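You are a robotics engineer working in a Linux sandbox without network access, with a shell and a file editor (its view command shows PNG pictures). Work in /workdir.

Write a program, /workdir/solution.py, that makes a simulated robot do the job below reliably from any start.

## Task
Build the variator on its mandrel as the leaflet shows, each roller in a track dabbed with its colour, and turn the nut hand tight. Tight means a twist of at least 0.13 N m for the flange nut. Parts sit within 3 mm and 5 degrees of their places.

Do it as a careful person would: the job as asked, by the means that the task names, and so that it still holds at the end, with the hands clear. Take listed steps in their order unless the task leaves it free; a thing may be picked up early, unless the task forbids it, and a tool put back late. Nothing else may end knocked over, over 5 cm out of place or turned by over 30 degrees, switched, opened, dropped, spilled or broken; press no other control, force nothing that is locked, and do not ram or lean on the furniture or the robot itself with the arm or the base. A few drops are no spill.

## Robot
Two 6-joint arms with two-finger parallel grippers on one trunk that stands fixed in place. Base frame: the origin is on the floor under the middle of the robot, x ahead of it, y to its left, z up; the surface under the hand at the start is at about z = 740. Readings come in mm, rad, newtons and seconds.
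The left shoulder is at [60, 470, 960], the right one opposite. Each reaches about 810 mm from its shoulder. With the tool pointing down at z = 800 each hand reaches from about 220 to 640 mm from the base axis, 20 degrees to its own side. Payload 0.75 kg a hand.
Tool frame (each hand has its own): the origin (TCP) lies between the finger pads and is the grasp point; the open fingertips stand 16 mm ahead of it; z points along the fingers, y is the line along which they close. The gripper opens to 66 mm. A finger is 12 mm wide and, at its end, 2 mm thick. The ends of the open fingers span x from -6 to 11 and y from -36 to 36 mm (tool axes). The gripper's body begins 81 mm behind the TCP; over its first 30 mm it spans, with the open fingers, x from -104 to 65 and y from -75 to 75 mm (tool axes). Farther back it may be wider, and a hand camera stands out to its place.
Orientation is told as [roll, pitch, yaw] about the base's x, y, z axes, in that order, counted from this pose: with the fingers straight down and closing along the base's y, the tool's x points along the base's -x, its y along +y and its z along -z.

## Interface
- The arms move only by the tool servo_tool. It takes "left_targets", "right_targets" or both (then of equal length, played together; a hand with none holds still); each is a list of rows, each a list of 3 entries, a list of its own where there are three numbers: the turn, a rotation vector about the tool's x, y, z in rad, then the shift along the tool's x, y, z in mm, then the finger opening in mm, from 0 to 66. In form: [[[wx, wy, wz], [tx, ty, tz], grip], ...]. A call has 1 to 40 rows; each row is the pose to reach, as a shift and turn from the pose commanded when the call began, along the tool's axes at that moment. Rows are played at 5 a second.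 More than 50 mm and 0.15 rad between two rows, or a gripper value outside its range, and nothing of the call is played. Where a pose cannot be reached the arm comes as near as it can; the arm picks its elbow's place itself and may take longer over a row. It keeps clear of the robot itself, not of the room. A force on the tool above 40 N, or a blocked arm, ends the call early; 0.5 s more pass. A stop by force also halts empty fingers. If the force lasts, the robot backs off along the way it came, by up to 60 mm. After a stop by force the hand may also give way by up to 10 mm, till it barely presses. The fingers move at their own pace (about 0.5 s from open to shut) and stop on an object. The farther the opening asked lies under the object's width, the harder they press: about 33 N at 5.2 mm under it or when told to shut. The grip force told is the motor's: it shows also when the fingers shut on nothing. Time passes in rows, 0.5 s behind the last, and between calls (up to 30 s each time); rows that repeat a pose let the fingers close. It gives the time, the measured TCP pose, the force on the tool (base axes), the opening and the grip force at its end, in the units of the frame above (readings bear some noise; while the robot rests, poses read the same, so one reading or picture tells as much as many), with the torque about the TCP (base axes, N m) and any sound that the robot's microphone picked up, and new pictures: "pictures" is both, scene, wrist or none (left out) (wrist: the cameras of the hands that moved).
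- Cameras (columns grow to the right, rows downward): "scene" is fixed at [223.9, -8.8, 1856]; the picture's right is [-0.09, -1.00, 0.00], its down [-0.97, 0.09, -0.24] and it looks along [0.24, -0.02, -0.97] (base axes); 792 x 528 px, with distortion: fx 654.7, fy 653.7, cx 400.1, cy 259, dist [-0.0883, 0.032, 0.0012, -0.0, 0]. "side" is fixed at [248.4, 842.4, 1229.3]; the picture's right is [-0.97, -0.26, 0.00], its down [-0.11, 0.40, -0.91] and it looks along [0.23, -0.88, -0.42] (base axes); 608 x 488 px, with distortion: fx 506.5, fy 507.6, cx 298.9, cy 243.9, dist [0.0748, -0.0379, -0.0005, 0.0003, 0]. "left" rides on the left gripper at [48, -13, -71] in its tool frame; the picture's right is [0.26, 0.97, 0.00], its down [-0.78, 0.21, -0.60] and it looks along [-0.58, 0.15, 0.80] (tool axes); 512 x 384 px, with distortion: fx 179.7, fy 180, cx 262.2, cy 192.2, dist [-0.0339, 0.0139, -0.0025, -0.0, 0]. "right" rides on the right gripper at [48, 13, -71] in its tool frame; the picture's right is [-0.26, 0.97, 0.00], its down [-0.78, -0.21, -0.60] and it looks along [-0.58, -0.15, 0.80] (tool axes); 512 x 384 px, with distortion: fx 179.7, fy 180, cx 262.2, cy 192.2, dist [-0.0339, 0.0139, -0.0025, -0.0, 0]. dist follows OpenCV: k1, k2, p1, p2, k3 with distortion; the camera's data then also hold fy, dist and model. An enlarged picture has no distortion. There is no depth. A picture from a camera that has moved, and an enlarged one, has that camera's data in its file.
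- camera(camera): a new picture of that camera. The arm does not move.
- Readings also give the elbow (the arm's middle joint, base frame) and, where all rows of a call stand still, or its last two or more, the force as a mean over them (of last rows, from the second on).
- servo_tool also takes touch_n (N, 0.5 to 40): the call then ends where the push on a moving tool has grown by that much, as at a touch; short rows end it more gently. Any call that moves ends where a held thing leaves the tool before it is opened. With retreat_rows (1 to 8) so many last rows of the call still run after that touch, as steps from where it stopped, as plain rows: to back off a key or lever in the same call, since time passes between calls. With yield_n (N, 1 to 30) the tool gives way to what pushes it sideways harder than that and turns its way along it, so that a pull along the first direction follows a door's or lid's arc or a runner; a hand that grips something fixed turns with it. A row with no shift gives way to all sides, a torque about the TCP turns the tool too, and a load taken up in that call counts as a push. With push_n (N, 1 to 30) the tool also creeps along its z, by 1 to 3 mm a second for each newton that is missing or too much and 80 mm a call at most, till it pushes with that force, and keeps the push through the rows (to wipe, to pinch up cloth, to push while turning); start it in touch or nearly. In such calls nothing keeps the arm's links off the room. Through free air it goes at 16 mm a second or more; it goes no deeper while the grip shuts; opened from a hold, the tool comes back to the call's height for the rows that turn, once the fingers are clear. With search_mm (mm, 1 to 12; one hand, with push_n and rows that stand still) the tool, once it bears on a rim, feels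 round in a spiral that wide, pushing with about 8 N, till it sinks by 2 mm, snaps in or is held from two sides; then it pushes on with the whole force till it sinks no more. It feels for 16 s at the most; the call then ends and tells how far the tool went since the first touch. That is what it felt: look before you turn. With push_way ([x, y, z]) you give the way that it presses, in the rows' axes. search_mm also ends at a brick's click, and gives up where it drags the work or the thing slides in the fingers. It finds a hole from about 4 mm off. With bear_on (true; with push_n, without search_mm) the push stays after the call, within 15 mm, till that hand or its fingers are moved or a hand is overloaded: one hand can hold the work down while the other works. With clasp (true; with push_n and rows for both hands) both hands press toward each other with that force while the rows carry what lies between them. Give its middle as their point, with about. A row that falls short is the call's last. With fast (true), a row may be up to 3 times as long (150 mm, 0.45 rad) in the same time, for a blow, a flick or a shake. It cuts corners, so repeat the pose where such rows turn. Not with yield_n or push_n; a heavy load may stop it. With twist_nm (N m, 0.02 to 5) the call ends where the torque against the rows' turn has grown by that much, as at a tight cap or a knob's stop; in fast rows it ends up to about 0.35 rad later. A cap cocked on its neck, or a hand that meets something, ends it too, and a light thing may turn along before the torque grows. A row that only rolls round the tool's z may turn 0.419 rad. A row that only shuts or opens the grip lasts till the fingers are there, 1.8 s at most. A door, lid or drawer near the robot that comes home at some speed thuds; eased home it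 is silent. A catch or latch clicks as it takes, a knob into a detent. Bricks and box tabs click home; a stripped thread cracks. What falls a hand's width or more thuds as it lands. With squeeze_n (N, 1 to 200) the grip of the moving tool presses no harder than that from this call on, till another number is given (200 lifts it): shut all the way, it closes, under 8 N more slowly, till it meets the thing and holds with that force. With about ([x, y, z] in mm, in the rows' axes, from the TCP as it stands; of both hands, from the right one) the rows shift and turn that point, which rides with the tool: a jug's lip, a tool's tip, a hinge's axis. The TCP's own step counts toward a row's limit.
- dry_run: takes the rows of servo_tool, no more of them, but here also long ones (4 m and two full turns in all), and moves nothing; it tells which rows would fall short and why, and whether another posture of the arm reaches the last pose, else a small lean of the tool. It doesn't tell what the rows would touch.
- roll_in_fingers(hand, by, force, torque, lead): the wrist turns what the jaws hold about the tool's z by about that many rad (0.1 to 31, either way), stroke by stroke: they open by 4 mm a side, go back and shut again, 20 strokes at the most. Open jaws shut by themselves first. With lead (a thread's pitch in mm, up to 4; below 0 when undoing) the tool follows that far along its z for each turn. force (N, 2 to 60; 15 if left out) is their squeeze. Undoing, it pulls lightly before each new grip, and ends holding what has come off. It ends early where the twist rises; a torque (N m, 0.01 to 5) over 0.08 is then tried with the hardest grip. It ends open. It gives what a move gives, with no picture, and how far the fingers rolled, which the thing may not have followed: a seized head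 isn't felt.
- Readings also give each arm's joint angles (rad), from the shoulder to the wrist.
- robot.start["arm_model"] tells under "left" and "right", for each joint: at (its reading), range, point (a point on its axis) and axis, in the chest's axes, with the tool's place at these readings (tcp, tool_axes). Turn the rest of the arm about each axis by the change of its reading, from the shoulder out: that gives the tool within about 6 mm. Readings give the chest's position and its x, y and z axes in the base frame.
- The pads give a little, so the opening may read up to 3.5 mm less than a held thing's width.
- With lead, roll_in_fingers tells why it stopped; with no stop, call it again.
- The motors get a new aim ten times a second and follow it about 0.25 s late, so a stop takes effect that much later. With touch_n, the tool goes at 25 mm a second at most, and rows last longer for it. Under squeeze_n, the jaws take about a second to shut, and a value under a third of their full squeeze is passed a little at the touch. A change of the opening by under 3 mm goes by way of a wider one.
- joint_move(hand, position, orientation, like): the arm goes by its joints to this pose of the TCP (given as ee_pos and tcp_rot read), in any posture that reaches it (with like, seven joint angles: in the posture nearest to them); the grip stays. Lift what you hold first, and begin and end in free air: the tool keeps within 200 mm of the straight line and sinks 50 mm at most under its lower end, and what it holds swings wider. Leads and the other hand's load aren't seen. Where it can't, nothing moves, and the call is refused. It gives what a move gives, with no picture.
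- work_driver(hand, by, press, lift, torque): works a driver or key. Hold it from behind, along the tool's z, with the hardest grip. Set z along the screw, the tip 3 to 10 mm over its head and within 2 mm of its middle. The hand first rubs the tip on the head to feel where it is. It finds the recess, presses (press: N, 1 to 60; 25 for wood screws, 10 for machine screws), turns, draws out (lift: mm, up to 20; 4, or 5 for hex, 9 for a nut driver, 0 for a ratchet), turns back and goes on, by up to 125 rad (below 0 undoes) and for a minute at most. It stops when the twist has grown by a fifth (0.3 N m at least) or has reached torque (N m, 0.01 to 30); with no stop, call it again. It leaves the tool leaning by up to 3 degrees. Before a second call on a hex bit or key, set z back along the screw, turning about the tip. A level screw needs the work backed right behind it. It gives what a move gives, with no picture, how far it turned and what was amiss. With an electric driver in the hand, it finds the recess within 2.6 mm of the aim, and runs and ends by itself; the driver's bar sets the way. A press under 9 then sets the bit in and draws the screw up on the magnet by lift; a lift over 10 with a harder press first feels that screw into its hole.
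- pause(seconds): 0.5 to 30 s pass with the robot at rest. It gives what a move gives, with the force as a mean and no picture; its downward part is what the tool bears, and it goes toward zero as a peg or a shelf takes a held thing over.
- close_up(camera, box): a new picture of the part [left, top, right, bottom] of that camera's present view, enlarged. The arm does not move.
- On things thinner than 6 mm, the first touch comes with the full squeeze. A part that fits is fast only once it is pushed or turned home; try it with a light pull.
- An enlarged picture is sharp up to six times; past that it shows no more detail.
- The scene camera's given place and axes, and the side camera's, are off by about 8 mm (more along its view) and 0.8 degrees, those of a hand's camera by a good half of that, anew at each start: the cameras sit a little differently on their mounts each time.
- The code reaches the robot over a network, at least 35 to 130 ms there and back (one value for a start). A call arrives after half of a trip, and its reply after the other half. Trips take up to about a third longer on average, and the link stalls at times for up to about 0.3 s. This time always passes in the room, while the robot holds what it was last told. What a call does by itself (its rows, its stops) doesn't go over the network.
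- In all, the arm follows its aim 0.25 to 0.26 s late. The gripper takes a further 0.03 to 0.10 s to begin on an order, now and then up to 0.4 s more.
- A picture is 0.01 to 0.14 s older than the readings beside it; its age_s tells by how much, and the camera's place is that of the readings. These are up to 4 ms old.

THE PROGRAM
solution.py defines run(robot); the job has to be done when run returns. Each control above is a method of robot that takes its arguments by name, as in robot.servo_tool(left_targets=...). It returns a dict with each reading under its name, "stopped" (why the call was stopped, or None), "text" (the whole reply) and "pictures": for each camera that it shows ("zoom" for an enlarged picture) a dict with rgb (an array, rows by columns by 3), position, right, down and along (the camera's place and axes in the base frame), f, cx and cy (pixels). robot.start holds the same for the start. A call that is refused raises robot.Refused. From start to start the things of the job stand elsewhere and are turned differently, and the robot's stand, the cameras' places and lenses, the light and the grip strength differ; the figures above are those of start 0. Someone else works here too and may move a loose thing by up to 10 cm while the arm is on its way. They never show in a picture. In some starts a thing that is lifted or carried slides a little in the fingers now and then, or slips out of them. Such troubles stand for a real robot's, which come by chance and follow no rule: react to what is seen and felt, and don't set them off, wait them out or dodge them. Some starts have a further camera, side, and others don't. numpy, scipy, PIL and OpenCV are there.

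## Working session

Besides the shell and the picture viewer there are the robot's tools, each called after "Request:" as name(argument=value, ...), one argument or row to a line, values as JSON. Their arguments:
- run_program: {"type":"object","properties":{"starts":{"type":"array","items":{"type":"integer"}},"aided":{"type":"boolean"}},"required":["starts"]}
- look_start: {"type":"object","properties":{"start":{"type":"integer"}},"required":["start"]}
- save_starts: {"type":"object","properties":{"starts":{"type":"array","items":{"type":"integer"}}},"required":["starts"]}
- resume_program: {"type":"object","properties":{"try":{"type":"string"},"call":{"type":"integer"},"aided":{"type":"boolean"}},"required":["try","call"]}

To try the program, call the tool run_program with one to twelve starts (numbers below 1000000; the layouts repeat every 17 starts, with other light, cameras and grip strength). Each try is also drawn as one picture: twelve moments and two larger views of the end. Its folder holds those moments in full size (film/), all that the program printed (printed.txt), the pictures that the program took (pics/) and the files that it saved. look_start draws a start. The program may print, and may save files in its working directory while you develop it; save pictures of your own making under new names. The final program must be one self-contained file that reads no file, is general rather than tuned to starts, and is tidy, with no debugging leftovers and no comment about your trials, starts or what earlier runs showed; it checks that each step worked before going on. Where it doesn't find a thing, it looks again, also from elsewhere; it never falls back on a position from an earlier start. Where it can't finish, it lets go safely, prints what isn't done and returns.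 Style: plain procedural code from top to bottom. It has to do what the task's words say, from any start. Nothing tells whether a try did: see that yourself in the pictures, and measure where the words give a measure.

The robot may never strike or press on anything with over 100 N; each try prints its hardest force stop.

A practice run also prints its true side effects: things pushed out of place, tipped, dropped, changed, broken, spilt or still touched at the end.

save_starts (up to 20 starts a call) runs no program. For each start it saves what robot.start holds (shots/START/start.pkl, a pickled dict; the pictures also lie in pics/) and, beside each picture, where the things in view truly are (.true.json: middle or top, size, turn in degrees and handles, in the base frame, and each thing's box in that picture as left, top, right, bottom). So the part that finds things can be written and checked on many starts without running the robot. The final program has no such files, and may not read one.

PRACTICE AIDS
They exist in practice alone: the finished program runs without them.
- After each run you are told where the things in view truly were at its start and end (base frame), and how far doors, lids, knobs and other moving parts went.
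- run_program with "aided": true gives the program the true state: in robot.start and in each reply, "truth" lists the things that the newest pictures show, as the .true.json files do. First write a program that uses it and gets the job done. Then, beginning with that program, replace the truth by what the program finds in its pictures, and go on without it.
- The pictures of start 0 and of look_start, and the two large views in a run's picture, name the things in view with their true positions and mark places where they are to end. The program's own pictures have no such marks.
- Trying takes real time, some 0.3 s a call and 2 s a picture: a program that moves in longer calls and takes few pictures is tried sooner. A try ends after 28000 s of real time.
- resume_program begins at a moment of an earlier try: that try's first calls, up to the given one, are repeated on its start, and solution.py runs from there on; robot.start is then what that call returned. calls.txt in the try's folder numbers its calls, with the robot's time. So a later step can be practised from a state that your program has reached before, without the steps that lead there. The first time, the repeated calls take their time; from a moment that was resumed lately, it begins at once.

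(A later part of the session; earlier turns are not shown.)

```bash
cd /workdir; cat dev/a_base.py dev/b_shape.py dev/c_fit.py
```

```text
import numpy as np
import cv2
from scipy.spatial.transform import Rotation

cv2.setNumThreads(1)
UP = np.array([0.0, 0.0, 1.0])
DOWN = np.diag([-1.0, 1.0, -1.0])
TABLE = 740.0
HANDS = ("left", "right")
SHOULDER = {"left": np.array([60.0, 470.0, 960.0]), "right": np.array([60.0, -470.0, 960.0])}
SIGN = {"left": np.array([-1, 1, 1, -1, 1, -1]), "right": np.ones(6)}
UPPER, CRANK, FORE, HAND = 305.85, 0.19595, 300.0, 199.75
W = {}


def rz(a):
    c, s = np.cos(a), np.sin(a)
    o = 0 * c
    return np.moveaxis(np.array([[c, -s, o], [s, c, o], [o, o, o + 1]]), (0, 1), (-2, -1))


def ry(a):
    c, s = np.cos(a), np.sin(a)
    o = 0 * c
    return np.moveaxis(np.array([[c, o, s], [o, o + 1, o], [-s, o, c]]), (0, 1), (-2, -1))


def turn(v):
    return cv2.Rodrigues(np.array(v, float))[0]


def rotvec(R):
    return Rotation.from_matrix(R).as_rotvec()


def pose(p=(0, 0, 0), R=np.eye(3)):
    p, R = np.asarray(p, float), np.asarray(R, float)
    T = np.zeros(np.broadcast_shapes(p.shape[:-1], R.shape[:-2]) + (4, 4))
    T[..., :3, :3], T[..., :3, 3], T[..., 3, 3] = R, p, 1
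    return T


def inv(T):
    R = np.swapaxes(T[..., :3, :3], -1, -2)
    return pose(-(R @ T[..., :3, 3:])[..., 0], R)


def apply(T, X):
    return np.asarray(X, float) @ T[:3, :3].T + T[:3, 3]


def shifted(T, d):
    return pose(T[..., :3, 3] + d, T[..., :3, :3])


def unit(v):
    return v / (np.linalg.norm(v, axis=-1, keepdims=True) + 1e-12)


def wrap(a, period=2 * np.pi):
    return (a + period / 2) % period - period / 2


def tool_axes(yaw, tilt):
    """Fingers down, turned by yaw, their tips then swung by tilt away from the hand camera."""
    return rz(yaw) @ ry(-tilt) @ DOWN


def forward(h, q):
    A = rz(q[..., 0])
    B = A @ ry(q[..., 1] + q[..., 2])
    R = B @ rz(q[..., 3]) @ ry(q[..., 4]) @ rz(q[..., 5])
    p = SHOULDER[h] + UPPER * (A @ ry(q[..., 1] + CRANK))[..., 2] + FORE * B[..., 2] + HAND * R[..., 2]
    return pose(p, R)


def inverse(h, T):
    """Joint angles for tool poses; a pose out of reach gives a straight elbow."""
    w = T[..., :3, 3] - HAND * T[..., :3, 2] - SHOULDER[h]
    r = np.hypot(w[..., 0], w[..., 1])
    bend = np.arccos(np.clip((r * r + w[..., 2] ** 2 - UPPER ** 2 - FORE ** 2) / (2 * UPPER * FORE), -1, 1))
    q0 = np.arctan2(w[..., 1], w[..., 0])
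    q1 = np.arctan2(r, w[..., 2]) - np.arctan2(FORE * np.sin(bend), UPPER + FORE * np.cos(bend)) - CRANK
    M = np.swapaxes(rz(q0) @ ry(q1 + bend + CRANK), -1, -2) @ T[..., :3, :3]
    return np.stack([q0, q1, bend + CRANK, np.arctan2(M[..., 1, 2], M[..., 0, 2]),
                     np.arccos(np.clip(M[..., 2, 2], -1, 1)), np.arctan2(M[..., 2, 1], -M[..., 2, 0])], -1)


# ---------------------------------------------------------------- shapes

BLOCK_EDGES = np.array([(0, 1), (1, 2), (2, 3), (3, 0), (4, 5), (5, 6), (6, 7), (7, 4), (0, 4), (1, 5), (2, 6), (3, 7)])
BLOCK_FACES = np.array([(0, 1, 2), (4, 5, 6), (0, 1, 5), (1, 2, 6), (2, 3, 7), (3, 0, 4)])


def block(x0, x1, y0, y1, z0, z1, yaw=0.0):
    """The eight corners of a box, lower four first, turned about z."""
    return np.array([(x, y, z) for z in (z0, z1) for x, y in ((x0, y0), (x1, y0), (x1, y1), (x0, y1))], float) @ rz(yaw).T


def outline(points, closed=True):
    points = np.array(points, float)
    return [(points[k - 1], points[k]) for k in range(0 if closed else 1, len(points))]


def shape(tubes=(), blocks=(), circles=(), sides=(), lines=(), step=1.0):
    """A solid (tubes and convex blocks) with points along the edges that show in a picture.

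    tubes: inner radius, outer radius, z0, z1[, x, y]; circles: radius, z[, x, y[, first and last angle]];
    sides: radius, z0, z1[, x, y] of round walls, whose outlines depend on the view; lines: pairs of points."""
    X, D, S = [np.zeros((0, 3))], [np.zeros((0, 3))], [np.zeros((0, 4))]
    for c in circles:
        r, z, x, y, a0, a1 = tuple(c) + (0, 0, 0, 0, 0, 2 * np.pi)[len(c):]
        n = max(6, round((a1 - a0) * round(r) / step))
        a = a0 + (a1 - a0) * (np.arange(n) + 0.5) / n
        X.append(np.stack([x + r * np.cos(a), y + r * np.sin(a), z + 0 * a], 1))
        D.append(np.stack([-np.sin(a), np.cos(a), 0 * a], 1))
    for a, b in lines:
        a, b = np.array(a, float), np.array(b, float)
        n = max(1, round(round(np.linalg.norm(b - a)) / step))
        X.append(a + np.outer((np.arange(n) + 0.5) / n, b - a))
        D.append(np.tile(unit(b - a), (n, 1)))
    for s in sides:
        r, z0, z1, x, y = (tuple(s) + (0, 0))[:5]
        n = max(1, round(round(z1 - z0) / step))
        S += [[(x, y, z0 + (z1 - z0) * (k + 0.5) / n, r * sign) for k in range(n) for sign in (-1, 1)]]
    corners = np.array(blocks, float).reshape(-1, 8, 3)
    F = corners[:, BLOCK_FACES]
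    normal = unit(np.cross(F[:, :, 1] - F[:, :, 0], F[:, :, 2] - F[:, :, 0]))
    normal *= np.sign(((F[:, :, 0] - corners.mean(1)[:, None]) * normal).sum(2))[..., None]
    tubes = np.array([(tuple(t) + (0, 0))[:6] for t in tubes], float).reshape(-1, 6)
    a = np.arange(24) * np.pi / 12
    hull = np.vstack([corners.reshape(-1, 3)] + [np.stack([x + r * np.cos(a), y + r * np.sin(a), z + 0 * a], 1)
                                                 for _, r, z0, z1, x, y in tubes for z in (z0, z1)])
    middle = (hull.min(0) + hull.max(0)) / 2
    return dict(X=np.vstack(X), D=np.vstack(D), sides=np.vstack(S), tubes=tubes, normal=normal,
                offset=(normal * F[:, :, 0]).sum(2), hull=hull, middle=middle, step=step,
                radius=np.linalg.norm(hull - middle, axis=1).max())


def distance(m, X):
    """How far points lie outside a shape (below zero inside), in the shape's frame."""
    d = np.full(len(X), 1e3)
    for r0, r1, z0, z1, x, y in m["tubes"]:
        r = np.hypot(X[:, 0] - x, X[:, 1] - y)
        a = np.maximum(r - r1, r0 - r) if r0 else r - r1
        b = np.maximum(z0 - X[:, 2], X[:, 2] - z1)
        d = np.minimum(d, np.where((a > 0) & (b > 0), np.hypot(a, b), np.maximum(a, b)))
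    for normal, offset in zip(m["normal"], m["offset"]):
        d = np.minimum(d, (normal @ X.T - offset[:, None]).max(0))
    return d


def hidden(m, X, eye, shrink=0.15):
    """Which points the shape hides from the eye, both given in the shape's frame."""
    V = unit(eye - X) + 1e-9
    far = np.linalg.norm(eye - X, axis=1)
    out = np.zeros(len(X), bool)
    a = V[:, 0] ** 2 + V[:, 1] ** 2
    for r0, r1, z0, z1, x, y in m["tubes"]:
        px, py = X[:, 0] - x, X[:, 1] - y
        mid = -(px * V[:, 0] + py * V[:, 1]) / a
        miss = (px + mid * V[:, 0]) ** 2 + (py + mid * V[:, 1]) ** 2
        outer = np.sqrt(np.maximum((r1 - shrink) ** 2 - miss, 0) / a)
        inner = np.sqrt(np.maximum((r0 + shrink) ** 2 * (r0 > 0) - miss, 0) / a)
        ta, tb = (z0 + shrink - X[:, 2]) / V[:, 2], (z1 - shrink - X[:, 2]) / V[:, 2]
        t0 = np.maximum(np.maximum(np.minimum(ta, tb), mid - outer), 0)
        t1 = np.minimum(np.minimum(np.maximum(ta, tb), mid + outer), far)
        out |= (t1 > t0) & ((t0 < mid - inner) | (t1 > mid + inner))
    if len(m["normal"]):
        rate = m["normal"] @ V.T
        t = (m["offset"][..., None] - shrink - m["normal"] @ X.T) / rate
        t0 = np.where(rate < 0, t, 0).max(1).clip(0)
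        out |= (np.minimum(np.where(rate > 0, t, 1e9).min(1), far) > t0).any(0)
    return out


def edge_points(m, eye):
    """All edge points of a shape with their directions, the outlines of its round walls included."""
    s = m["sides"]
    v = eye[:2] - s[:, :2]
    a = np.arctan2(v[:, 1], v[:, 0]) + np.sign(s[:, 3]) * np.arccos(np.minimum(np.abs(s[:, 3]) / np.hypot(*v.T), 1))
    walls = s[:, :3] + np.abs(s[:, 3:]) * np.stack([np.cos(a), np.sin(a), 0 * a], 1)
    return np.vstack([m["X"], walls]), np.vstack([m["D"], np.tile(UP, (len(s), 1))])


# ---------------------------------------------------------------- fitting shapes to pictures

def make_view(picture, T):
    soft = cv2.GaussianBlur(picture["rgb"].astype(np.float32), (0, 0), 0.9)
    grain = np.median(np.linalg.norm(soft[::4, 2::4] - soft[::4, :-2:4], axis=2)) * 0.45 + 0.15
    return dict(rgb=(soft * 64).astype(np.uint16), grain=grain, T=T, f=picture["f"], fingers=[],
                c=np.array([picture["cx"], picture["cy"]]), size=np.array(soft.shape[1::-1]))


def project(v, X):
    Y = apply(inv(v["T"]), X)
    return v["c"] + v["f"] * Y[..., :2] / np.maximum(Y[..., 2:], 1.0), Y[..., 2]


def ray(v, u):
    u = np.asarray(u, float)
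    return unit(np.concatenate([(u - v["c"]) / v["f"], np.ones(u.shape[:-1] + (1,))], -1)) @ v["T"][:3, :3].T


def on_level(v, u, z):
    d = ray(v, u)
    return v["T"][:3, 3] + d * (z - v["T"][2, 3]) / np.minimum(d[..., 2:], -1e-3)


def in_sight(v, X, others):
    """Which points lie in the picture and are hidden neither by the fingers nor by the other shapes."""
    u, depth = project(v, X)
    ok = (depth > 10) & (u > 3).all(1) & (u < v["size"] - 4).all(1)
    eye = v["T"][:3, 3]
    for m, T, shrink in v["fingers"] + [(m, T, 0.15) for m, T in others]:
        to_shape = inv(T)
        d, e = X[ok] - eye, apply(T, m["middle"]) - eye
        along = np.clip(d @ e / (d * d).sum(1), 0, 1)
        k = np.flatnonzero(ok)[np.linalg.norm(d * along[:, None] - e, axis=1) < m["radius"] - shrink]
        if len(k):
            ok[k] = ~hidden(m, apply(to_shape, X[k]), apply(to_shape, eye), shrink)
    return ok


def seen_edges(v, m, T, others=()):
    X, D = edge_points(m, apply(inv(T), v["T"][:3, 3]))
    ok = in_sight(v, apply(T, X), [(m, T)] + list(others))
    return X[ok], D[ok]


def edge_lines(v, X, D):
    """Where edge points fall in the picture, and the normals of their edges there."""
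    u, depth = project(v, X)
    t = unit(project(v, X + 0.1 * D)[0] - u)
    return u, np.stack([-t[:, 1], t[:, 0]], 1), depth


def sample(v, u):
    u = u.astype(np.float32)
    return cv2.remap(v["rgb"], u[..., 0], u[..., 1], cv2.INTER_LINEAR, borderMode=cv2.BORDER_REPLICATE) / np.float32(64)


def match_edges(v, u, n, sigma):
    """For each edge point, the likeliest edge of the picture along its normal: its offset and its weight."""
    reach = int(2.5 * sigma + 3)
    s = np.arange(-reach, reach + 1.0)
    at, side = u[:, None] + s[:, None] * n[:, None], n[:, None, ::-1] * [1, -1]
    left, right = sample(v, at + side), sample(v, at - side)
    across = left + right + sample(v, at)
    g = np.sqrt(((across[:, 2:] - across[:, :-2]) ** 2).sum(2)) / 6
    astray = np.sqrt(((left - right)[:, 1:-1] ** 2).sum(2)) / 2
    s = s[1:-1]
    a, b, c = g[:, :-2], g[:, 1:-1], g[:, 2:]
    peak = (b >= a) & (b > c) & (astray[:, 1:-1] < 0.6 * b)
    offset = s[1:-1] + np.clip(0.5 * (a - c) / np.minimum(a - 2 * b + c, -1e-6), -0.5, 0.5)
    weight = peak * b * b / (b * b + (5 * v["grain"]) ** 2) * np.exp(-0.5 * (offset / sigma) ** 2)
    k = np.arange(len(u)), weight.argmax(1)
    return offset[k], weight[k]


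def edge_jacobian(v, X, u, n, depth, pivot):
    """How the edges move along their normals when the shape shifts or turns about the pivot."""
    w = (u - v["c"]) / v["f"]
    g = np.column_stack([n, -(n * w).sum(1)]) * (v["f"] / depth)[:, None] @ v["T"][:3, :3].T
    return np.hstack([g, np.cross(X - pivot, g)])


def nudge(T, d, pivot):
    R = turn(d[3:])
    return pose(pivot + d[:3] + R @ (T[:3, 3] - pivot), R @ T[:3, :3])


def spread(xy, z, tilt, yaw):
    """The weights of a belief about a pose, from its spreads in mm and degrees."""
    return np.diag(1 / np.r_[xy, xy, z, np.radians([tilt, tilt, yaw])] ** 2)


def fit(views, m, T, belief, others=(), sigmas=(4, 2.5, 1.6, 1.1, 1.0), expected=None):
    """Moves a shape till its edges lie on those of the pictures.

    Gives the pose, the share of its edges that were found, how many were in sight, and the weights of the result."""
    expected = T if expected is None else expected
    score, count, H = 0.0, 0, np.zeros((6, 6))
    for k, sigma in enumerate(sigmas):
        if k % 2 == 0:
            seen = [seen_edges(v, m, T, others) for v in views]
        count = sum(len(X) for X, _ in seen)
        if count < 8:
            return T, 0.0, count, H
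        for _ in range(2):
            pivot = apply(T, m["middle"])
            H, b, score = np.zeros((6, 6)), np.zeros(6), 0.0
            for v, (X, D) in zip(views, seen):
                if len(X):
                    X = apply(T, X)
                    u, n, depth = edge_lines(v, X, D @ T[:3, :3].T)
                    offset, weight = match_edges(v, u, n, sigma)
                    J = edge_jacobian(v, X, u, n, depth, pivot)
                    score += weight.sum() / count
                    weight = weight * min(1, 60 / len(X)) / (0.25 * sigma ** 2 + (0.06 * v["f"] / depth) ** 2)
                    H += J.T * weight @ J
                    b += J.T * weight @ offset
            back = np.r_[apply(expected, m["middle"]) - pivot, cv2.Rodrigues(expected[:3, :3] @ T[:3, :3].T)[0][:, 0]]
            T = nudge(T, np.linalg.solve(H + belief, b + belief @ back), pivot)
    return T, score, count, H


def edge_maps(v, shrink):
    """How strongly the picture, made smaller, shows an edge near each pixel, for each of eight directions."""
    if ("maps", shrink) not in v:
        small = cv2.resize(v["rgb"], None, fx=1 / shrink, fy=1 / shrink, interpolation=cv2.INTER_AREA) / np.float32(64)
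        gx, gy = cv2.Sobel(small, -1, 1, 0, scale=0.125), cv2.Sobel(small, -1, 0, 1, scale=0.125)
        xx, yy, xy = (gx * gx).sum(2), (gy * gy).sum(2), (gx * gy).sum(2)
        power = xx + yy + 1e-6
        floor = (5 * v["grain"] * np.sqrt(shrink)) ** 2
        strength = power / (power + floor + 0.35 * cv2.dilate(power, np.ones((5, 5))))
        maps = []
        for a in np.arange(8) * np.pi / 4:
            agree = np.maximum(((xx - yy) * np.float32(np.cos(a)) + 2 * xy * np.float32(np.sin(a))) / power, 0)
            near = cv2.GaussianBlur(strength * agree ** 2, (0, 0), 0.7)
            maps.append(near - 0.6 * cv2.blur(near, (9, 9)))
        v["maps", shrink] = np.array(maps)
    return v["maps", shrink]


def search(v, m, guesses, reach, others=(), shrink=2, most=120):
    """Slides each guessed pose up to reach mm across the picture; gives (score, pose), best first."""
    found = []
    maps = edge_maps(v, shrink)
    for T in guesses:
        X, D = seen_edges(v, m, T, others)
        if len(X) < 8:
            continue
        k = np.linspace(0, len(X) - 1, min(most, len(X))).astype(int)
        u, n, depth = edge_lines(v, apply(T, X[k]), D[k] @ T[:3, :3].T)
        r = int(min(reach * v["f"] / np.median(depth) / shrink, 90)) + 1
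        if ("padded", shrink, r) not in v:
            v["padded", shrink, r] = np.pad(maps, ((0, 0), (r + 1, r + 1), (r + 1, r + 1)))
        padded = v["padded", shrink, r]
        total = np.zeros((2 * r + 1, 2 * r + 1), np.float32)
        way = np.round(np.arctan2(n[:, 1], n[:, 0]) * 8 / np.pi).astype(int) % 8
        for w, (x, y) in zip(way, np.round((u + 0.5) / shrink - 0.5).astype(int) + 1):
            total += padded[w, y:y + 2 * r + 1, x:x + 2 * r + 1]
        y, x = np.unravel_index(total.argmax(), total.shape)
        middle = apply(T, m["middle"])
        to = project(v, middle)[0] + np.array([x - r, y - r]) * shrink
        found.append((total[y, x] / len(k), shifted(T, slide(v, middle, to))))
    return sorted(found, key=lambda f: -f[0])


def slide(v, X, u):
    """The shift that brings a point to a pixel: level where the view is steep enough, else across the view."""
    d, eye = ray(v, u), v["T"][:3, 3]
    return (on_level(v, u, X[2]) if d[2] < -0.35 else eye + d * np.linalg.norm(X - eye)) - X
```

```bash
cd /workdir; cat dev/e_parts.py dev/d_arm.py dev/f_calib.py dev/g_survey.py dev/z_log.py
```

```text
# ---------------------------------------------------------------- the parts, in mm, each standing on its origin

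THIRD = 2 * np.pi / 3
TRACKS = np.pi / 6 + np.arange(6) * np.pi / 3
DAB = np.array([45.96, 0.0, 25.15])


def mandrel_shape():
    base = block(-75, 75, -65, 65, 0, 12.46)
    return shape(tubes=[(0, 59.16, 45.46, 47.89), (0, 48, 24, 46), (0, 40, 47, 51), (0, 22, 47, 54.5), (0, 7, 50, 121.5), (0, 5.6, 120, 137.3)],
                 blocks=[base], lines=base[BLOCK_EDGES], circles=[(59.16, 47.89), (59.16, 45.46), (7, 58.3)],
                 sides=[(7, 59, 120), (5.87, 124, 135)], step=2)


def pulley_shape():
    blocks = [block(42.6, 52.9, -1.9, 1.9, 15, 45.3, k * THIRD) for k in range(3)]
    lines = [e for b in blocks for e in b[BLOCK_EDGES[[4, 5, 6, 7, 8, 11]]]]
    a = np.arange(12) * np.pi / 6
    dab = DAB + 4.68 * np.stack([0.736 * np.cos(a), np.sin(a), 0.677 * np.cos(a)], 1)
    for yaw in TRACKS:
        walls = [block(18.2, 49, 7.7 * s, 9.9 * s, 8, 22.2, yaw) for s in (-1, 1)]
        stop = block(16.2, 20.4, -7.5, 7.5, 8, 22.2, yaw)
        ramp = block(34.2, 51.9, -7.5, 7.5, 8, 14.0, yaw)
        ramp[[5, 6], 2] = 30.3
        blocks += walls + [stop, ramp]
        lines += outline(dab @ rz(yaw).T) + list(stop[BLOCK_EDGES[[5]]]) + list(ramp[BLOCK_EDGES[[4, 5, 6]]])
        lines += [e for b in walls for e in b[BLOCK_EDGES[[4, 6]]]]
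    return shape(tubes=[(52.1, 55.4, 12, 36.26), (40, 59, 11, 13.7), (12.35, 16.45, 0, 33.3), (16, 40, 6, 13.7)], blocks=blocks, lines=lines,
                 circles=[(52.1, 36.26), (55.4, 36.26), (59, 11), (59, 13.7), (55.4, 13.7), (12.35, 33.3), (16.45, 33.3)],
                 sides=[(55.4, 14, 36), (16.45, 22, 33)], step=2)


def plate_shape():
    gap = np.arcsin(6.66 / 50)
    a = np.linspace(gap, THIRD - gap, 7)
    outer = 50 * np.stack([np.cos(a), np.sin(a)], 1)
    inner = np.vstack([[36, 6.66], 0.72 * outer[1:-1], rz(THIRD)[:2, :2] @ [36, -6.66]])
    blocks, lines, circles = [], [], [(14.92, 18), (14.92, 10.24), (8.08, 18)]
    for k in range(3):
        R = rz(k * THIRD).T
        blocks += [np.array([(*u, z) for z in (0, 2.5) for u in (inner[i], outer[i], outer[i + 1], inner[i + 1])]) @ R for i in range(6)]
        for z in (0.1, 2.5):
            lines += outline(np.array([(49.55, 6.66, z), (38.87, 6.66, z), (38.87, -6.66, z), (49.55, -6.66, z)]) @ R, False)
            circles.append((50, z, 0, 0, k * THIRD + gap, (k + 1) * THIRD - gap))
    return shape(tubes=[(7.3, 14.92, 10, 18), (28, 38.87, 0, 2.5), (20, 29, 2, 5), (14, 22, 4, 7.5), (12, 17, 7, 9.5)],
                 blocks=blocks, lines=lines, circles=circles, sides=[(14.92, 10.5, 17.5)], step=1.5)


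def sleeve_shape(bore, radius, height, chamfer=0.0):
    return shape(tubes=[(bore, radius, 0, height)], sides=[(radius, chamfer, height - chamfer)] * (height > 5), step=1.2,
                 circles=[(r, z) for r in (bore + chamfer, radius - chamfer / 2) for z in (0, height)])


def gear_shape():
    tooth = np.array([(18.5, -1.75), (20.5, -0.75), (20.5, 0.75), (18.5, 1.75)])
    lines = [e for k in range(22) for z in (0.5, 6.45) for e in outline(np.insert(tooth, 2, z, 1) @ rz(k * np.pi / 11).T, False)]
    return shape(tubes=[(7.3, 19.4, 0.4, 6.5), (7.9, 18.2, 0, 7)], lines=lines,
                 circles=[(r, z) for r in (7.95, 18.2) for z in (0, 7)], step=1.5)


def nut_shape():
    corners = [9.815 * rz(np.pi / 6 + k * np.pi / 3)[:, 0] for k in range(6)]
    low, high = np.add(corners, 2.46 * UP), np.add(corners, 12.7 * UP)
    return shape(tubes=[(6.3, 11.64, 0, 2.46)], blocks=[block(6.3, 8.5, -4.9, 4.9, 2, 12.7, k * np.pi / 3) for k in range(6)],
                 circles=[(11.64, 0), (11.64, 2.46), (6.48, 12.7), (6.48, 0)], lines=outline(low) + outline(high) + list(zip(low, high)))


def roller_shape():
    return shape(tubes=[(3.41, 9, -6.55, 6.55), (3.41, 8.5, -7, 7)], sides=[(9, -6.5, 6.5)],
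                 circles=[(r, s * z) for s in (-1, 1) for r, z in ((9, 6.55), (6.42, 7), (3.41, 7))])


def slider_shape():
    blocks, lines = [], []
    for back, half, z0, z1 in ((-4.43, 6, 0, 7.45), (-6.4, 9, 7.45, 15)):
        rim = np.array([(back, -half), (6.5, -half), (6.5, -2.65), (-2.1, -2.65), (-2.1, 2.65), (6.5, 2.65), (6.5, half), (back, half)])
        low, high = np.insert(rim, 2, z0, 1), np.insert(rim, 2, z1, 1)
        lines += list(zip(low, high)) + (outline(high) + outline(low[[5, 6, 7, 0, 1, 2]], False) if z0 else outline(low))
        blocks += [block(back, -2.1, -half, half, z0, z1), block(back, 6.5, 2.65, half, z0, z1), block(back, 6.5, -half, -2.65, z0, z1)]
    return shape(blocks=blocks, lines=lines)


def finger_corners(width, length):
    return [np.array([(x, side * (width / 2 + y), 15.19 - s) for s in (0, length) for x, y in (
        (-1.26 - 0.369 * s, 0.105 * s - 0.09), (8.74 + 0.192 * s, 0.105 * s - 0.09),
        (8.74 + 0.192 * s, 1.65 + 0.456 * s), (-1.26 - 0.369 * s, 1.65 + 0.456 * s))]) for side in (-1, 1)]


def fingers_shape(width):
    lines = [e for b in finger_corners(width, 38) for e in b[BLOCK_EDGES[[0, 1, 2, 3, 8, 9, 10]]]]
    return shape(blocks=finger_corners(width, 85), lines=lines, step=1.5)


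# ---------------------------------------------------------------- moving the arms

ARM = {h: dict(slack=np.zeros((2, 6)), way=np.ones(6, int), grip=66.0) for h in HANDS}
JOINT_STEP = np.array([0.1, 0.09, 0.11, 0.14, 0.14, 0.14])
STILL = np.array([2e-4, 2e-4, 3e-4, 1e-3, 1e-3, 2e-3])


def take_in(reply):
    for h in HANDS:
        if h + "_ee_pos" in reply:
            R = Rotation.from_euler("xyz", reply[h + "_tcp_rot"]).as_matrix() @ DOWN
            ARM[h].update(q=inverse(h, pose(reply[h + "_ee_pos"], R)), width=reply[h + "_width"])
    return reply


def lag(h, q, way):
    """How far each joint's aim has to lead it, against friction, when it turns the given way (1 up, 0 down)."""
    load = (0.9 * UPPER * np.sin(q[1] + CRANK) + 0.5 * FORE * np.sin(q[1] + q[2])) / 400
    usual = np.array([[-0.005, -0.006 - 0.036 * load, -0.013, -0.001, -0.002, -0.004],
                      [0.005, -0.002 - 0.004 * load, -0.005, 0.001, 0.002, 0.004]])
    return (usual + ARM[h]["slack"])[way, np.arange(6)]


def steps_between(h, q0, q1, stride):
    T0, T1 = forward(h, np.array([q0, q1]))
    swing = np.arccos(np.clip((np.trace(T0[:3, :3].T @ T1[:3, :3]) - 1) / 2, -1, 1))
    return int(np.ceil(max(1e-6, np.linalg.norm(T1[:3, 3] - T0[:3, 3]) / stride, swing / 0.14, (np.abs(q1 - q0) / JOINT_STEP).max())))


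def play(h, aims, grips=None, **options):
    """Sends joint aims as rows of the servo; steps that are too long are split."""
    arm = ARM[h]
    rows, last = [], arm["aim"]
    todo = list(zip(aims, [arm["grip"]] * len(aims) if grips is None else grips))
    while todo:
        q, grip = todo[0]
        if steps_between(h, last, q, 48) > 1:
            todo.insert(0, ((last + q) / 2, grip))
        else:
            rows.append(todo.pop(0))
            last = q
    for k in range(0, len(rows), 40):
        part = rows[k:k + 40]
        steps = inv(forward(h, arm["aim"])) @ forward(h, np.array([q for q, _ in part]))
        targets = [[rotvec(D[:3, :3]).tolist(), D[:3, 3].tolist(), float(grip)] for D, (_, grip) in zip(steps, part)]
        reply = take_in(W["robot"].servo_tool(**{h + "_targets": targets}, **options))
        arm["aim"], arm["grip"] = part[-1]
        if reply["stopped"]:
            arm["aim"] = arm["q"]
            break
    return reply


def follow(h, path, stride=40, learn=True, **options):
    """Leads the joints through a path of readings, and learns their friction from where they come to rest."""
    arm = ARM[h]
    aims, last, lead = [], arm["q"], arm["aim"] - arm["q"]
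    driven = np.zeros(6, bool)
    for q in path:
        moving = np.abs(q - last) > STILL
        driven |= moving
        arm["way"] = np.where(moving, q > last, arm["way"])
        n = steps_between(h, last, q, stride)
        for k in range(1, n + 1):
            at = last + (q - last) * moving * k / n
            lead = np.where(moving, lag(h, at, arm["way"]), lead)
            aims.append(at + lead)
        last = at
    reply = play(h, aims + aims[-1:], **options)
    if learn and not reply["stopped"]:
        arm["slack"][arm["way"], np.arange(6)] += 0.7 * driven * np.clip(last - arm["q"], -0.01, 0.01)
    return reply


def wake(h):
    """A joint move to where the arm stands, after which its aim is known."""
    q = ARM[h]["q"]
    T = forward(h, q)
    take_in(W["robot"].joint_move(hand=h, position=T[:3, 3].tolist(), like=np.insert(q * SIGN[h], 2, 0).tolist(),
                                  orientation=Rotation.from_matrix(T[:3, :3] @ DOWN).as_euler("xyz").tolist()))
    ARM[h]["aim"] = q


# ---------------------------------------------------------------- where the arms and their cameras truly are

# For each arm: shift and turn of its shoulder, offsets of its six joints, shift and turn of its camera.
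ERROR_SPREAD = np.array([4] * 3 + [0.008] * 3 + [0.003, 0.006, 0.006] + [0.04] * 3 + [3] * 3 + [0.008] * 3)
CAL = {h: dict(error=np.zeros(18), belief=np.diag(ERROR_SPREAD ** -2), expected=np.zeros(18), mounts=[]) for h in HANDS}
SIGHTINGS = []


def shoulder_error(h, error):
    return nudge(np.eye(4), error[:6], SHOULDER[h])


def tool_pose(h, q, error=None):
    error = CAL[h]["error"] if error is None else error
    return shoulder_error(h, error) @ forward(h, q + error[6:12])


def joints_for(h, T):
    error = CAL[h]["error"]
    return inverse(h, inv(shoulder_error(h, error)) @ T) - error[6:12]


def mount(h, error=None):
    error = CAL[h]["error"] if error is None else error
    return CAL[h]["mount"] @ pose(error[12:15], turn(error[15:]))


def camera_pose(picture):
    u, _, vt = np.linalg.svd(np.stack([picture["right"], picture["down"], picture["along"]], 1))
    return pose(picture["position"], u @ vt)


def place_view(v):
    """Puts a hand camera's view where the present knowledge of the arm says that it was taken."""
    v["tool"] = tool_pose(v["hand"], v["q"])
    v["T"] = v["tool"] @ mount(v["hand"])
    v["fingers"] = [(fingers_shape(v["width"]), v["tool"], -0.8)]
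    return v


def hand_view(h, picture):
    """A view from a hand's camera. Its pose is told more finely than the tool's, so the joints are reckoned from it."""
    T = camera_pose(picture)
    v = make_view(picture, T)
    v.update(hand=h, q=inverse(h, T @ inv(CAL[h]["mount"])), width=ARM[h]["width"])
    return place_view(v)


def fit_mount(h, views):
    """Finds how the camera sits on the hand from the outlines of the fingers, each view at another opening."""
    cal = CAL[h]
    T, prior = np.eye(4), np.diag(ERROR_SPREAD[12:] ** -2)
    origin = cal["mount"][:3, 3]
    for v in views:
        v.update(T=cal["mount"], fingers=[], own=fingers_shape(v["width"]))
    shifts = [search(v, v["own"], [T], 12, shrink=2)[0][1][:3, 3] for v in views]
    T = pose(np.median(shifts, 0))
    for sigma in (9, 7, 5, 4, 3, 2, 2, 1.5, 1.2, 1, 1):
        H, b, score = np.zeros((6, 6)), np.zeros(6), 0.0
        for v in views:
            X, D = seen_edges(v, v["own"], T)
            X = apply(T, X)
            u, n, depth = edge_lines(v, X, D @ T[:3, :3].T)
            offset, weight = match_edges(v, u, n, sigma)
            J = edge_jacobian(v, X, u, n, depth, origin)
            H, b = H + J.T * weight @ J / (8 * sigma ** 2), b + J.T * weight @ offset / (8 * sigma ** 2)
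            score += weight.mean() / len(views)
        T = nudge(T, np.linalg.solve(H + prior, b - prior @ np.r_[apply(T, origin) - origin, rotvec(T[:3, :3])]), origin)
    if score > 0.5:
        D = inv(cal["mount"]) @ inv(T) @ cal["mount"]
        axes = np.kron(np.eye(2), cal["mount"][:3, :3])
        cal["error"][12:] = cal["expected"][12:] = np.r_[D[:3, 3], rotvec(D[:3, :3])]
        cal["belief"][12:, 12:] = prior + axes.T @ softened(H, 0.2, 0.002) @ axes
    return score


def softened(H, mm, rad):
    """The weights of a measurement once a least error is allowed for."""
    return H @ np.linalg.inv(np.eye(6) + np.diag([mm ** 2] * 3 + [rad ** 2] * 3) @ H)


def note_sighting(thing, v, T, H):
    SIGHTINGS.append(dict(thing=thing, hand=v["hand"], q=v["q"], seen=inv(v["T"]) @ T, H=softened(H, 0.2, 0.002)))


def mismatch(T, goal, point):
    """Shift of a point of a thing, and turn, from one pose to another."""
    return np.concatenate([(goal - T)[..., :3, :] @ np.append(point, 1), rotvec(goal[..., :3, :3] @ np.swapaxes(T[..., :3, :3], -1, -2))], -1)


def calibrate():
    """Finds the arms' errors and the poses of the things that stand level, so that all sightings of these agree."""
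    marks = list({id(s["thing"]): s["thing"] for s in SIGHTINGS}.values())
    for _ in range(3):
        size = 36 + 6 * len(marks)
        H, b = np.zeros((size, size)), np.zeros(size)
        for i, h in enumerate(HANDS):
            cal, arm = CAL[h], np.arange(18) + 18 * i
            H[np.ix_(arm, arm)] += cal["belief"]
            b[arm] += cal["belief"] @ (cal["expected"] - cal["error"])
            for j, thing in enumerate(marks):
                mine = [s for s in SIGHTINGS if s["hand"] == h and s["thing"] is thing]
                if not mine:
                    continue
                q, seen = np.array([s["q"] for s in mine]), np.array([s["seen"] for s in mine])
                r = np.array([mismatch(thing["T"], tool_pose(h, q, e) @ mount(h, e) @ seen, thing["shape"]["middle"])
                              for e in cal["error"] + 1e-5 * np.eye(19, 18, -1)])
                k = np.ix_(*[np.r_[arm, np.arange(6) + 36 + 6 * j]] * 2)
                for n, s in enumerate(mine):
                    J = np.hstack([(r[1:, n] - r[0, n]).T / 1e-5, -np.eye(6)])
                    s["misfit"] = r[0, n] @ s["H"] @ r[0, n]
                    weighted = J.T @ s["H"] / (1 + s["misfit"] / 30 * (s.setdefault("rounds", 0) > 0))
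                    s["rounds"] += 1
                    H[k] += weighted @ J
                    b[k[1][0]] -= weighted @ r[0, n]
        for j, thing in enumerate(marks):
            k, T = np.arange(6) + 36 + 6 * j, thing["T"]
            belief = spread(100, 0.1, 0.02, 100)
            H[np.ix_(k, k)] += belief
            b[k] += belief @ np.r_[0, 0, TABLE - T[2, 3], np.cross(T[:3, 2], UP)]
        step = np.linalg.solve(H, b)
        for i, h in enumerate(HANDS):
            CAL[h]["error"] += step[18 * i:18 * i + 18]
        for j, thing in enumerate(marks):
            thing["T"] = nudge(thing["T"], step[36 + 6 * j:42 + 6 * j], apply(thing["T"], thing["shape"]["middle"]))


# ---------------------------------------------------------------- a map of the table

BOARD = TABLE + 9
MAP = dict(T=pose([520, 50, BOARD + 20000], [[0, -1, 0], [-1, 0, 0], [0, 0, -1]]), f=10000.0, c=np.array([270.0, 165.0]))


def map_of(views):
    """Blends views into one picture of the table from straight above, 2 mm to the pixel."""
    cells = on_level(MAP, np.stack(np.meshgrid(np.arange(0, 544, 4) + 1.5, np.arange(0, 332, 4) + 1.5), -1), BOARD)
    fine = on_level(MAP, np.stack(np.meshgrid(np.arange(544), np.arange(332)), -1), BOARD)
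    total, weights = np.zeros((332, 544, 3)), np.zeros((332, 544, 1))
    for v in views:
        seen = in_sight(v, cells.reshape(-1, 3), []).reshape(cells.shape[:2]).astype(np.uint8)
        inside = np.clip(cv2.distanceTransform(seen, cv2.DIST_L2, 3) - 1, 0, 5) ** 2
        steep = unit(v["T"][:3, 3] - cells)[..., 2].clip(0) ** 16
        weight = cv2.resize(inside * steep, (544, 332))[..., None]
        total += weight * sample(v, project(v, fine)[0])
        weights += weight
    v = make_view(dict(rgb=total / (weights + 1e-12), f=MAP["f"], cx=MAP["c"][0], cy=MAP["c"][1]), MAP["T"])
    v.update(points=fine, grain=0.5)
    return v


import pickle, time


class Logged:
    def __init__(self, robot):
        self.robot, self.start, self.Refused, self.n, self.calls, self.label = robot, robot.start, robot.Refused, 0, 0, ''
        self.keep('start', {}, robot.start)

    def keep(self, tag, kw, r):
        d = {k: v for k, v in r.items() if k not in ('pictures',)}
        d['pictures'] = {c: {k: v for k, v in p.items() if k != 'rgb'} for c, p in r.get('pictures', {}).items()}
        d.update(tag=tag, args=kw, label=self.label, files={}, call=self.calls, cpu=time.process_time(), wall=time.time())
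        if 'camera' in kw: d['cam'] = kw['camera']
        for c, p in r.get('pictures', {}).items():
            self.n += 1
            d['files'][c] = f = 'v%03d_%s.png' % (self.n, c)
            cv2.imwrite(f, p['rgb'][..., ::-1], [cv2.IMWRITE_PNG_COMPRESSION, 1])
        pickle.dump(d, open('log.pkl', 'ab'))

    def note(self, tag, **kw):
        pickle.dump(dict(tag=tag, files={}, label=self.label, call=self.calls, n=self.n, **kw), open('log.pkl', 'ab'))

    def __getattr__(self, name):
        def call(**kw):
            r = getattr(self.robot, name)(**kw)
            self.calls += 1
            self.keep(name, kw, r)
            return r
        return call
```

```bash
cd /workdir; cat dv.py s2.py s3.py s4.py s5.py dev/e9.py show_truth.py mont.py
```

```text
import sys,glob,pickle,time
import numpy as np,cv2
from lg import load_log
from mont import mont
np.set_printoptions(linewidth=200,suppress=True,precision=2)
import os
for f in ('a_base','b_shape','c_fit','e_parts','d_arm','f_calib','g_survey','h_plan'):
    if os.path.exists(f'/workdir/dev/{f}.py'): exec(compile(open(f'/workdir/dev/{f}.py').read(),f'dev/{f}.py','exec'))
camT=camera_pose
def raw(v): return (v['rgb']//64).astype(np.uint8)
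def draw(v,items,scale=1,others=()):
    im=cv2.resize(np.ascontiguousarray(raw(v)[...,::-1]),None,fx=scale,fy=scale,interpolation=cv2.INTER_CUBIC)
    for m,T in items:
        X,D=seen_edges(v,m,T,others)
        if len(X)==0: continue
        u,n,_=edge_lines(v,apply(T,X),D@T[:3,:3].T); o,w=match_edges(v,u,n,1.0)
        for p,ww in zip(u,w): cv2.circle(im,tuple((((p+0.5)*scale-0.5)*16).astype(int)),14,(0,255,0) if ww>0.4 else (255,0,255),-1,cv2.LINE_AA,4)
    cv2.putText(im,v.get('name',''),(3,14),0,0.5,(0,0,255),1)
    return im
def rundir(s): return glob.glob(f'/workdir/runs/01[34]_start{s}')[0]
def load_survey(s):
    run=rundir(s); L=load_log(run); V={}
    SIGHTINGS.clear()
    for h in HANDS:
        CAL[h].update(error=np.zeros(18), belief=np.diag(ERROR_SPREAD ** -2), expected=np.zeros(18))
        d=[d for d in L if d['tag']=='servo_tool' and h in d['pictures']][0]
        CAL[h]['mount']=inv(pose(d[h+'_ee_pos'],Rotation.from_euler('xyz',d[h+'_tcp_rot']).as_matrix()@DOWN))@camT(d['pictures'][h])
    for d in L:
        if d['tag']=='servo_tool': take_in(d)
        if d['tag']=='close_up':
            kind,h=d['label'].split(); p=dict(d['pictures']['zoom']); p['rgb']=cv2.imread(run+'/'+d['files']['zoom'])[...,::-1]
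            v=hand_view(h,p); v['name']=f"{s}/{d['files']['zoom'][1:4]}"; V.setdefault(kind,[]).append(v)
    return V,L[0]['truth']
def truth_pose(t): return shifted(pose(t['centre'],rz(np.radians(t['yaw']))),[0,0,-t['size'][2]/2])
from dv import *
M=mandrel_shape()
for s in map(int,sys.argv[1:]):
    V,truth=load_survey(s); t0=time.process_time()
    sc=[fit_mount(h,[v for v in V['fingers'] if v['hand']==h]) for h in HANDS]
    T0=truth_pose([t for t in truth if 'mandrel' in t['name']][0]); thing=dict(shape=M,T=T0); S=[]
    for v in V['mandrel']:
        place_view(v); d=T0[:3,3]-v['T'][:3,3]
        G=[shifted(thing['T'],d*k) for k in (-0.06,0,0.06)]
        T,score,n,H=max((fit([v],M,T,spread(10,10,4,5),sigmas=(7,5,4,3,2,1.5,1,1)) for _,T in search(v,M,G,45,shrink=4)[:3]),key=lambda f:f[1])
        S.append(score)
        if score>0.55: note_sighting(thing,v,T,H); calibrate()
    print(s,np.round(sc,2),np.round(S,2),'misfit',np.round([x['misfit'] for x in SIGHTINGS]),'err',mismatch(T0,thing['T'],M['middle'])*[1,1,1,57,57,57],round(time.process_time()-t0,1))
    pickle.dump((CAL,thing['T']),open(rundir(s)+'/cal.pkl','wb'))
from dv import *
ims=[]
for s in map(int,sys.argv[1:]):
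    V,truth=load_survey(s); C,T=pickle.load(open(rundir(s)+'/cal.pkl','rb')); CAL.update(C); t0=time.process_time()
    m=map_of([place_view(v) for v in V['survey']]); m['name']=str(s); ims.append(draw(m,[],1)); print(time.process_time()-t0)
mont(ims,'pics/m.png',3,660,403)
from dv import *
def crop(V,X,r=32,n=2,size=250):
    c=[]
    for v in V:
        P=np.array(X)+[[0,0,0],[15,0,0],[-15,0,0],[0,15,0],[0,-15,0]]
        if in_sight(v,P,[]).all(): c.append((-unit(v['T'][:3,3]-X)[2],v))
    out=[]
    for _,v in sorted(c,key=lambda a:a[0])[:n]:
        u,d=project(v,np.array(X,float)); s=size/(2*r*v['f']/d)
        out.append(cv2.warpAffine(np.ascontiguousarray(raw(v)[...,::-1]),np.array([[s,0,size/2-s*u[0]],[0,s,size/2-s*u[1]]]),(size,size),flags=cv2.INTER_CUBIC))
    return out+[np.zeros((size,size,3),np.uint8)]*(n-len(out))
if __name__=='__main__':
  ims=[]
  for s,px,py in ((20,178,151),(27,90,322),(26,153,154),(20,478,178),(24,540,185),(22,420,313),(21,520,158),(26,400,152),(18,425,275),(24,225,290),(19,455,260),(23,150,222)):
    V,truth=load_survey(s); C,T=pickle.load(open(rundir(s)+'/cal.pkl','rb')); CAL.update(C)
    X=on_level(MAP,np.array([px,py])*544/660,752.); ims+=crop([place_view(v) for v in V['survey']+V['mandrel']],X)
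  mont(ims,'pics/m.png',8,250,250)
  a,b=cv2.imread('pics/m1.png'),cv2.imread('pics/m.png'); cv2.imwrite('pics/m.png',np.vstack([a,b[:,:a.shape[1]]]))
from dv import *
b=block(-140,140,-110,110,0,9); B=shape(blocks=[b],lines=b[BLOCK_EDGES[4:8]],step=4)
acc={};OUT={}
for s in range(17,34):
    V,truth=load_survey(s); C,T=pickle.load(open(rundir(s)+'/cal.pkl','rb')); CAL.update(C)
    S=[place_view(v) for v in V['survey']]; m=map_of(S)
    for side,y in (('L',330),('R',-210)):
        f=search(m,B,[pose([500,y,740],rz(a)) for a in np.radians(np.arange(-15,16,3))],170,shrink=1,most=200)
        T,sc,n,H=fit([m],B,f[0][1],spread(10,.01,.01,5),sigmas=(3,2,1.5,1))
        T2,sc2,n,H=fit(S,B,T,spread(10,3,1,5),sigmas=(4,3,2,1.5,1))
        print(s,side,round(f[0][0],2),round(sc,2),round(sc2,2),T2[:3,3],np.degrees(rotvec(T2[:3,:3])))
        g=np.stack(np.meshgrid(np.arange(150,-150,-.5),np.arange(120,-120,-.5),[9.],indexing='ij'),-1)[:,:,0]
        acc.setdefault(side,[]).append(sample(m,project(m,apply(T,g))[0]))
        OUT[s,side]=T2
pickle.dump(OUT,open('boards.pkl','wb'))
im=np.hstack([np.median(acc[k],0) for k in 'LR']).astype(np.uint8)[...,::-1].copy()
for k in range(0,600,40): cv2.line(im,(0,k+20),(960,k+20),(0,0,255),1) if k%120==40 else None
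cv2.imwrite('pics/m.png',im)
SURVEY = dict(left=((350, 380, 0, -5), (380, 190, -20, -10), (490, 420, 10, -5), (510, 160, -40, 5)),
              right=((360, -290, 10, -10), (340, -100, 0, -10), (520, -350, 20, -5), (520, -110, 50, 15)))
def run(robot):
    W['robot'] = robot = Logged(robot)
    take_in(robot.start)
    rng = np.random.default_rng(1)
    for h in HANDS: wake(h); park(h)
    for h in HANDS:
        for k, (x, y, a, b) in enumerate(SURVEY[h]):
            robot.label = 'survey ' + h
            r = go(h, [inverse(h, pose([x, y, 1000], tool_axes(np.radians(a), np.radians(b))))], pictures='wrist')
            for box in ([85, 0, 285, 150], [240, 0, 440, 150], [85, 115, 285, 265], [240, 115, 440, 265]):
                robot.close_up(camera=h, box=box)
            if k == 1:
                robot.label = 'fingers ' + h
                for g in (14, 40, 66):
                    r = play(h, [ARM[h]['aim']] * 4, [g] * 4)
                    robot.close_up(camera=h, box=[152, 130, 372, 295])
        X = where('mandrel'); k = 0
        for _ in range(600):
            q = viewpose(h, X, (-70, 70, 0, 0, 30)[k] + rng.uniform(-25, 25) * (1 + _ / 100), rng.uniform(-10, 45), rng.uniform(-12, 12), 850, rng.uniform(10, 40 + _ / 3))
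            if q is None: continue
            robot.label = 'mandrel ' + h
            r = go(h, [high(h, ARM[h]['q']), high(h, q), q], pictures='wrist')
            shot(h, r['pictures'][h], X, 100)
            k += 1
            if k == 4: break
        park(h)
import json,glob,pickle,sys
for s in map(int,sys.argv[1:]):
    T={}
    for f in glob.glob(f'shots/{s}/pics/*.true.json'):
        for t in json.load(open(f))['things']:
            T[(t['name'],tuple(t['centre']))]=t
    print('==',s, [f.split('_')[-1] for f in glob.glob(f'shots/{s}/pics/*.png')])
    for k in sorted(T):
        t=T[k]; print('  ',t['name'],t['centre'],t['size'],t['yaw'],t['tilt'],t['foot_top_z'],{a:b for a,b in t.items() if a not in('name','centre','size','yaw','tilt','foot_top_z','box')} or '')
import sys,cv2,numpy as np
def mont(files,out,cols=3,w=512,h=384,label=True):
    ims=[]
    for f in files:
        a=cv2.imread(f) if isinstance(f,str) else f
        s=min(w/a.shape[1],h/a.shape[0]); a=cv2.resize(a,None,fx=s,fy=s,interpolation=cv2.INTER_AREA if s<1 else cv2.INTER_CUBIC)
        b=np.zeros((h,w,3),np.uint8); b[:min(h,a.shape[0]),:min(w,a.shape[1])]=a[:h,:w]
        if label and isinstance(f,str): cv2.putText(b,f.split('/')[-1][:-4],(3,14),0,0.45,(255,0,255),1)
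        ims.append(b)
    while len(ims)%cols: ims.append(np.zeros((h,w,3),np.uint8))
    cv2.imwrite(out,np.vstack([np.hstack(ims[i:i+cols]) for i in range(0,len(ims),cols)]))
if __name__=='__main__':
    cols=int(sys.argv[1]); w=int(sys.argv[2]); mont(sys.argv[3:],'/workdir/pics/m.png',cols,w,w*3//4)
```

```bash
cd /workdir; python3 s3.py 17 18 20 24 26 28 >/dev/null; cat lg.py; python3 show_truth.py 0
```

```text
import pickle,glob,sys
def load_log(d):
    f = open(d + '/log.pkl', 'rb'); L = []
    while True:
        try: L.append(pickle.load(f))
        except EOFError: return L
if __name__=='__main__':
    print(' '.join(f"{f[1:4]}:{d.get('label',c)}" for d in load_log(sys.argv[1]) for c,f in d['files'].items() if c=='zoom'))
== 0 ['scene.png', 'left.png', 'right.png', 'side.png']
   blue roller [428.0, -256.0, 758.0] [18.0, 18.0, 14.0] -180.0 90 [749.0, 767.0] 
   blue roller [428.0, -208.0, 758.0] [18.0, 18.0, 14.0] -180.0 90 [749.0, 767.0] 
   blue roller [428.0, -160.0, 758.0] [18.0, 18.0, 14.0] -180.0 90 [749.0, 767.0] 
   copper shim [374.0, 309.0, 758.0] [33.0, 33.0, 2.0] -86.0 0 [757.0, 759.0] 
   nylon slider [311.0, -89.0, 747.0] [13.0, 18.0, 15.0] 126.0 0 [740.0, 755.0] 
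   nylon slider [563.0, -363.0, 747.0] [13.0, 18.0, 15.0] -116.0 180 [740.0, 755.0] 
   nylon slider [600.0, -388.0, 747.0] [13.0, 18.0, 15.0] 100.0 0 [740.0, 755.0] 
   pulley boss [537.0, 346.0, 772.0] [24.0, 24.0, 46.0] 48.0 0 [749.0, 795.0] 
   ramp plate [366.0, -383.0, 754.0] [100.0, 100.0, 18.0] 72.0 6 [739.0, 769.0] 
   red restrictor ring [384.0, 170.0, 759.0] [33.0, 33.0, 4.0] -86.0 0 [757.0, 761.0] 
   sliding pulley face [593.0, 228.0, 771.0] [118.0, 118.0, 45.0] -95.0 0 [749.0, 794.0] 
   starter gear [533.0, -298.0, 758.0] [41.0, 41.0, 7.0] -90.0 0 [755.0, 762.0] 
   variator mandrel [533.0, 18.0, 809.0] [150.0, 130.0, 138.0] -151.0 0 [740.0, 877.0] 
   yellow roller [383.0, -256.0, 758.0] [18.0, 18.0, 14.0] -180.0 90 [749.0, 767.0] 
   yellow roller [383.0, -208.0, 758.0] [18.0, 18.0, 14.0] -180.0 90 [749.0, 767.0] 
   yellow roller [383.0, -160.0, 758.0] [18.0, 18.0, 14.0] -180.0 90 [749.0, 767.0] 
```

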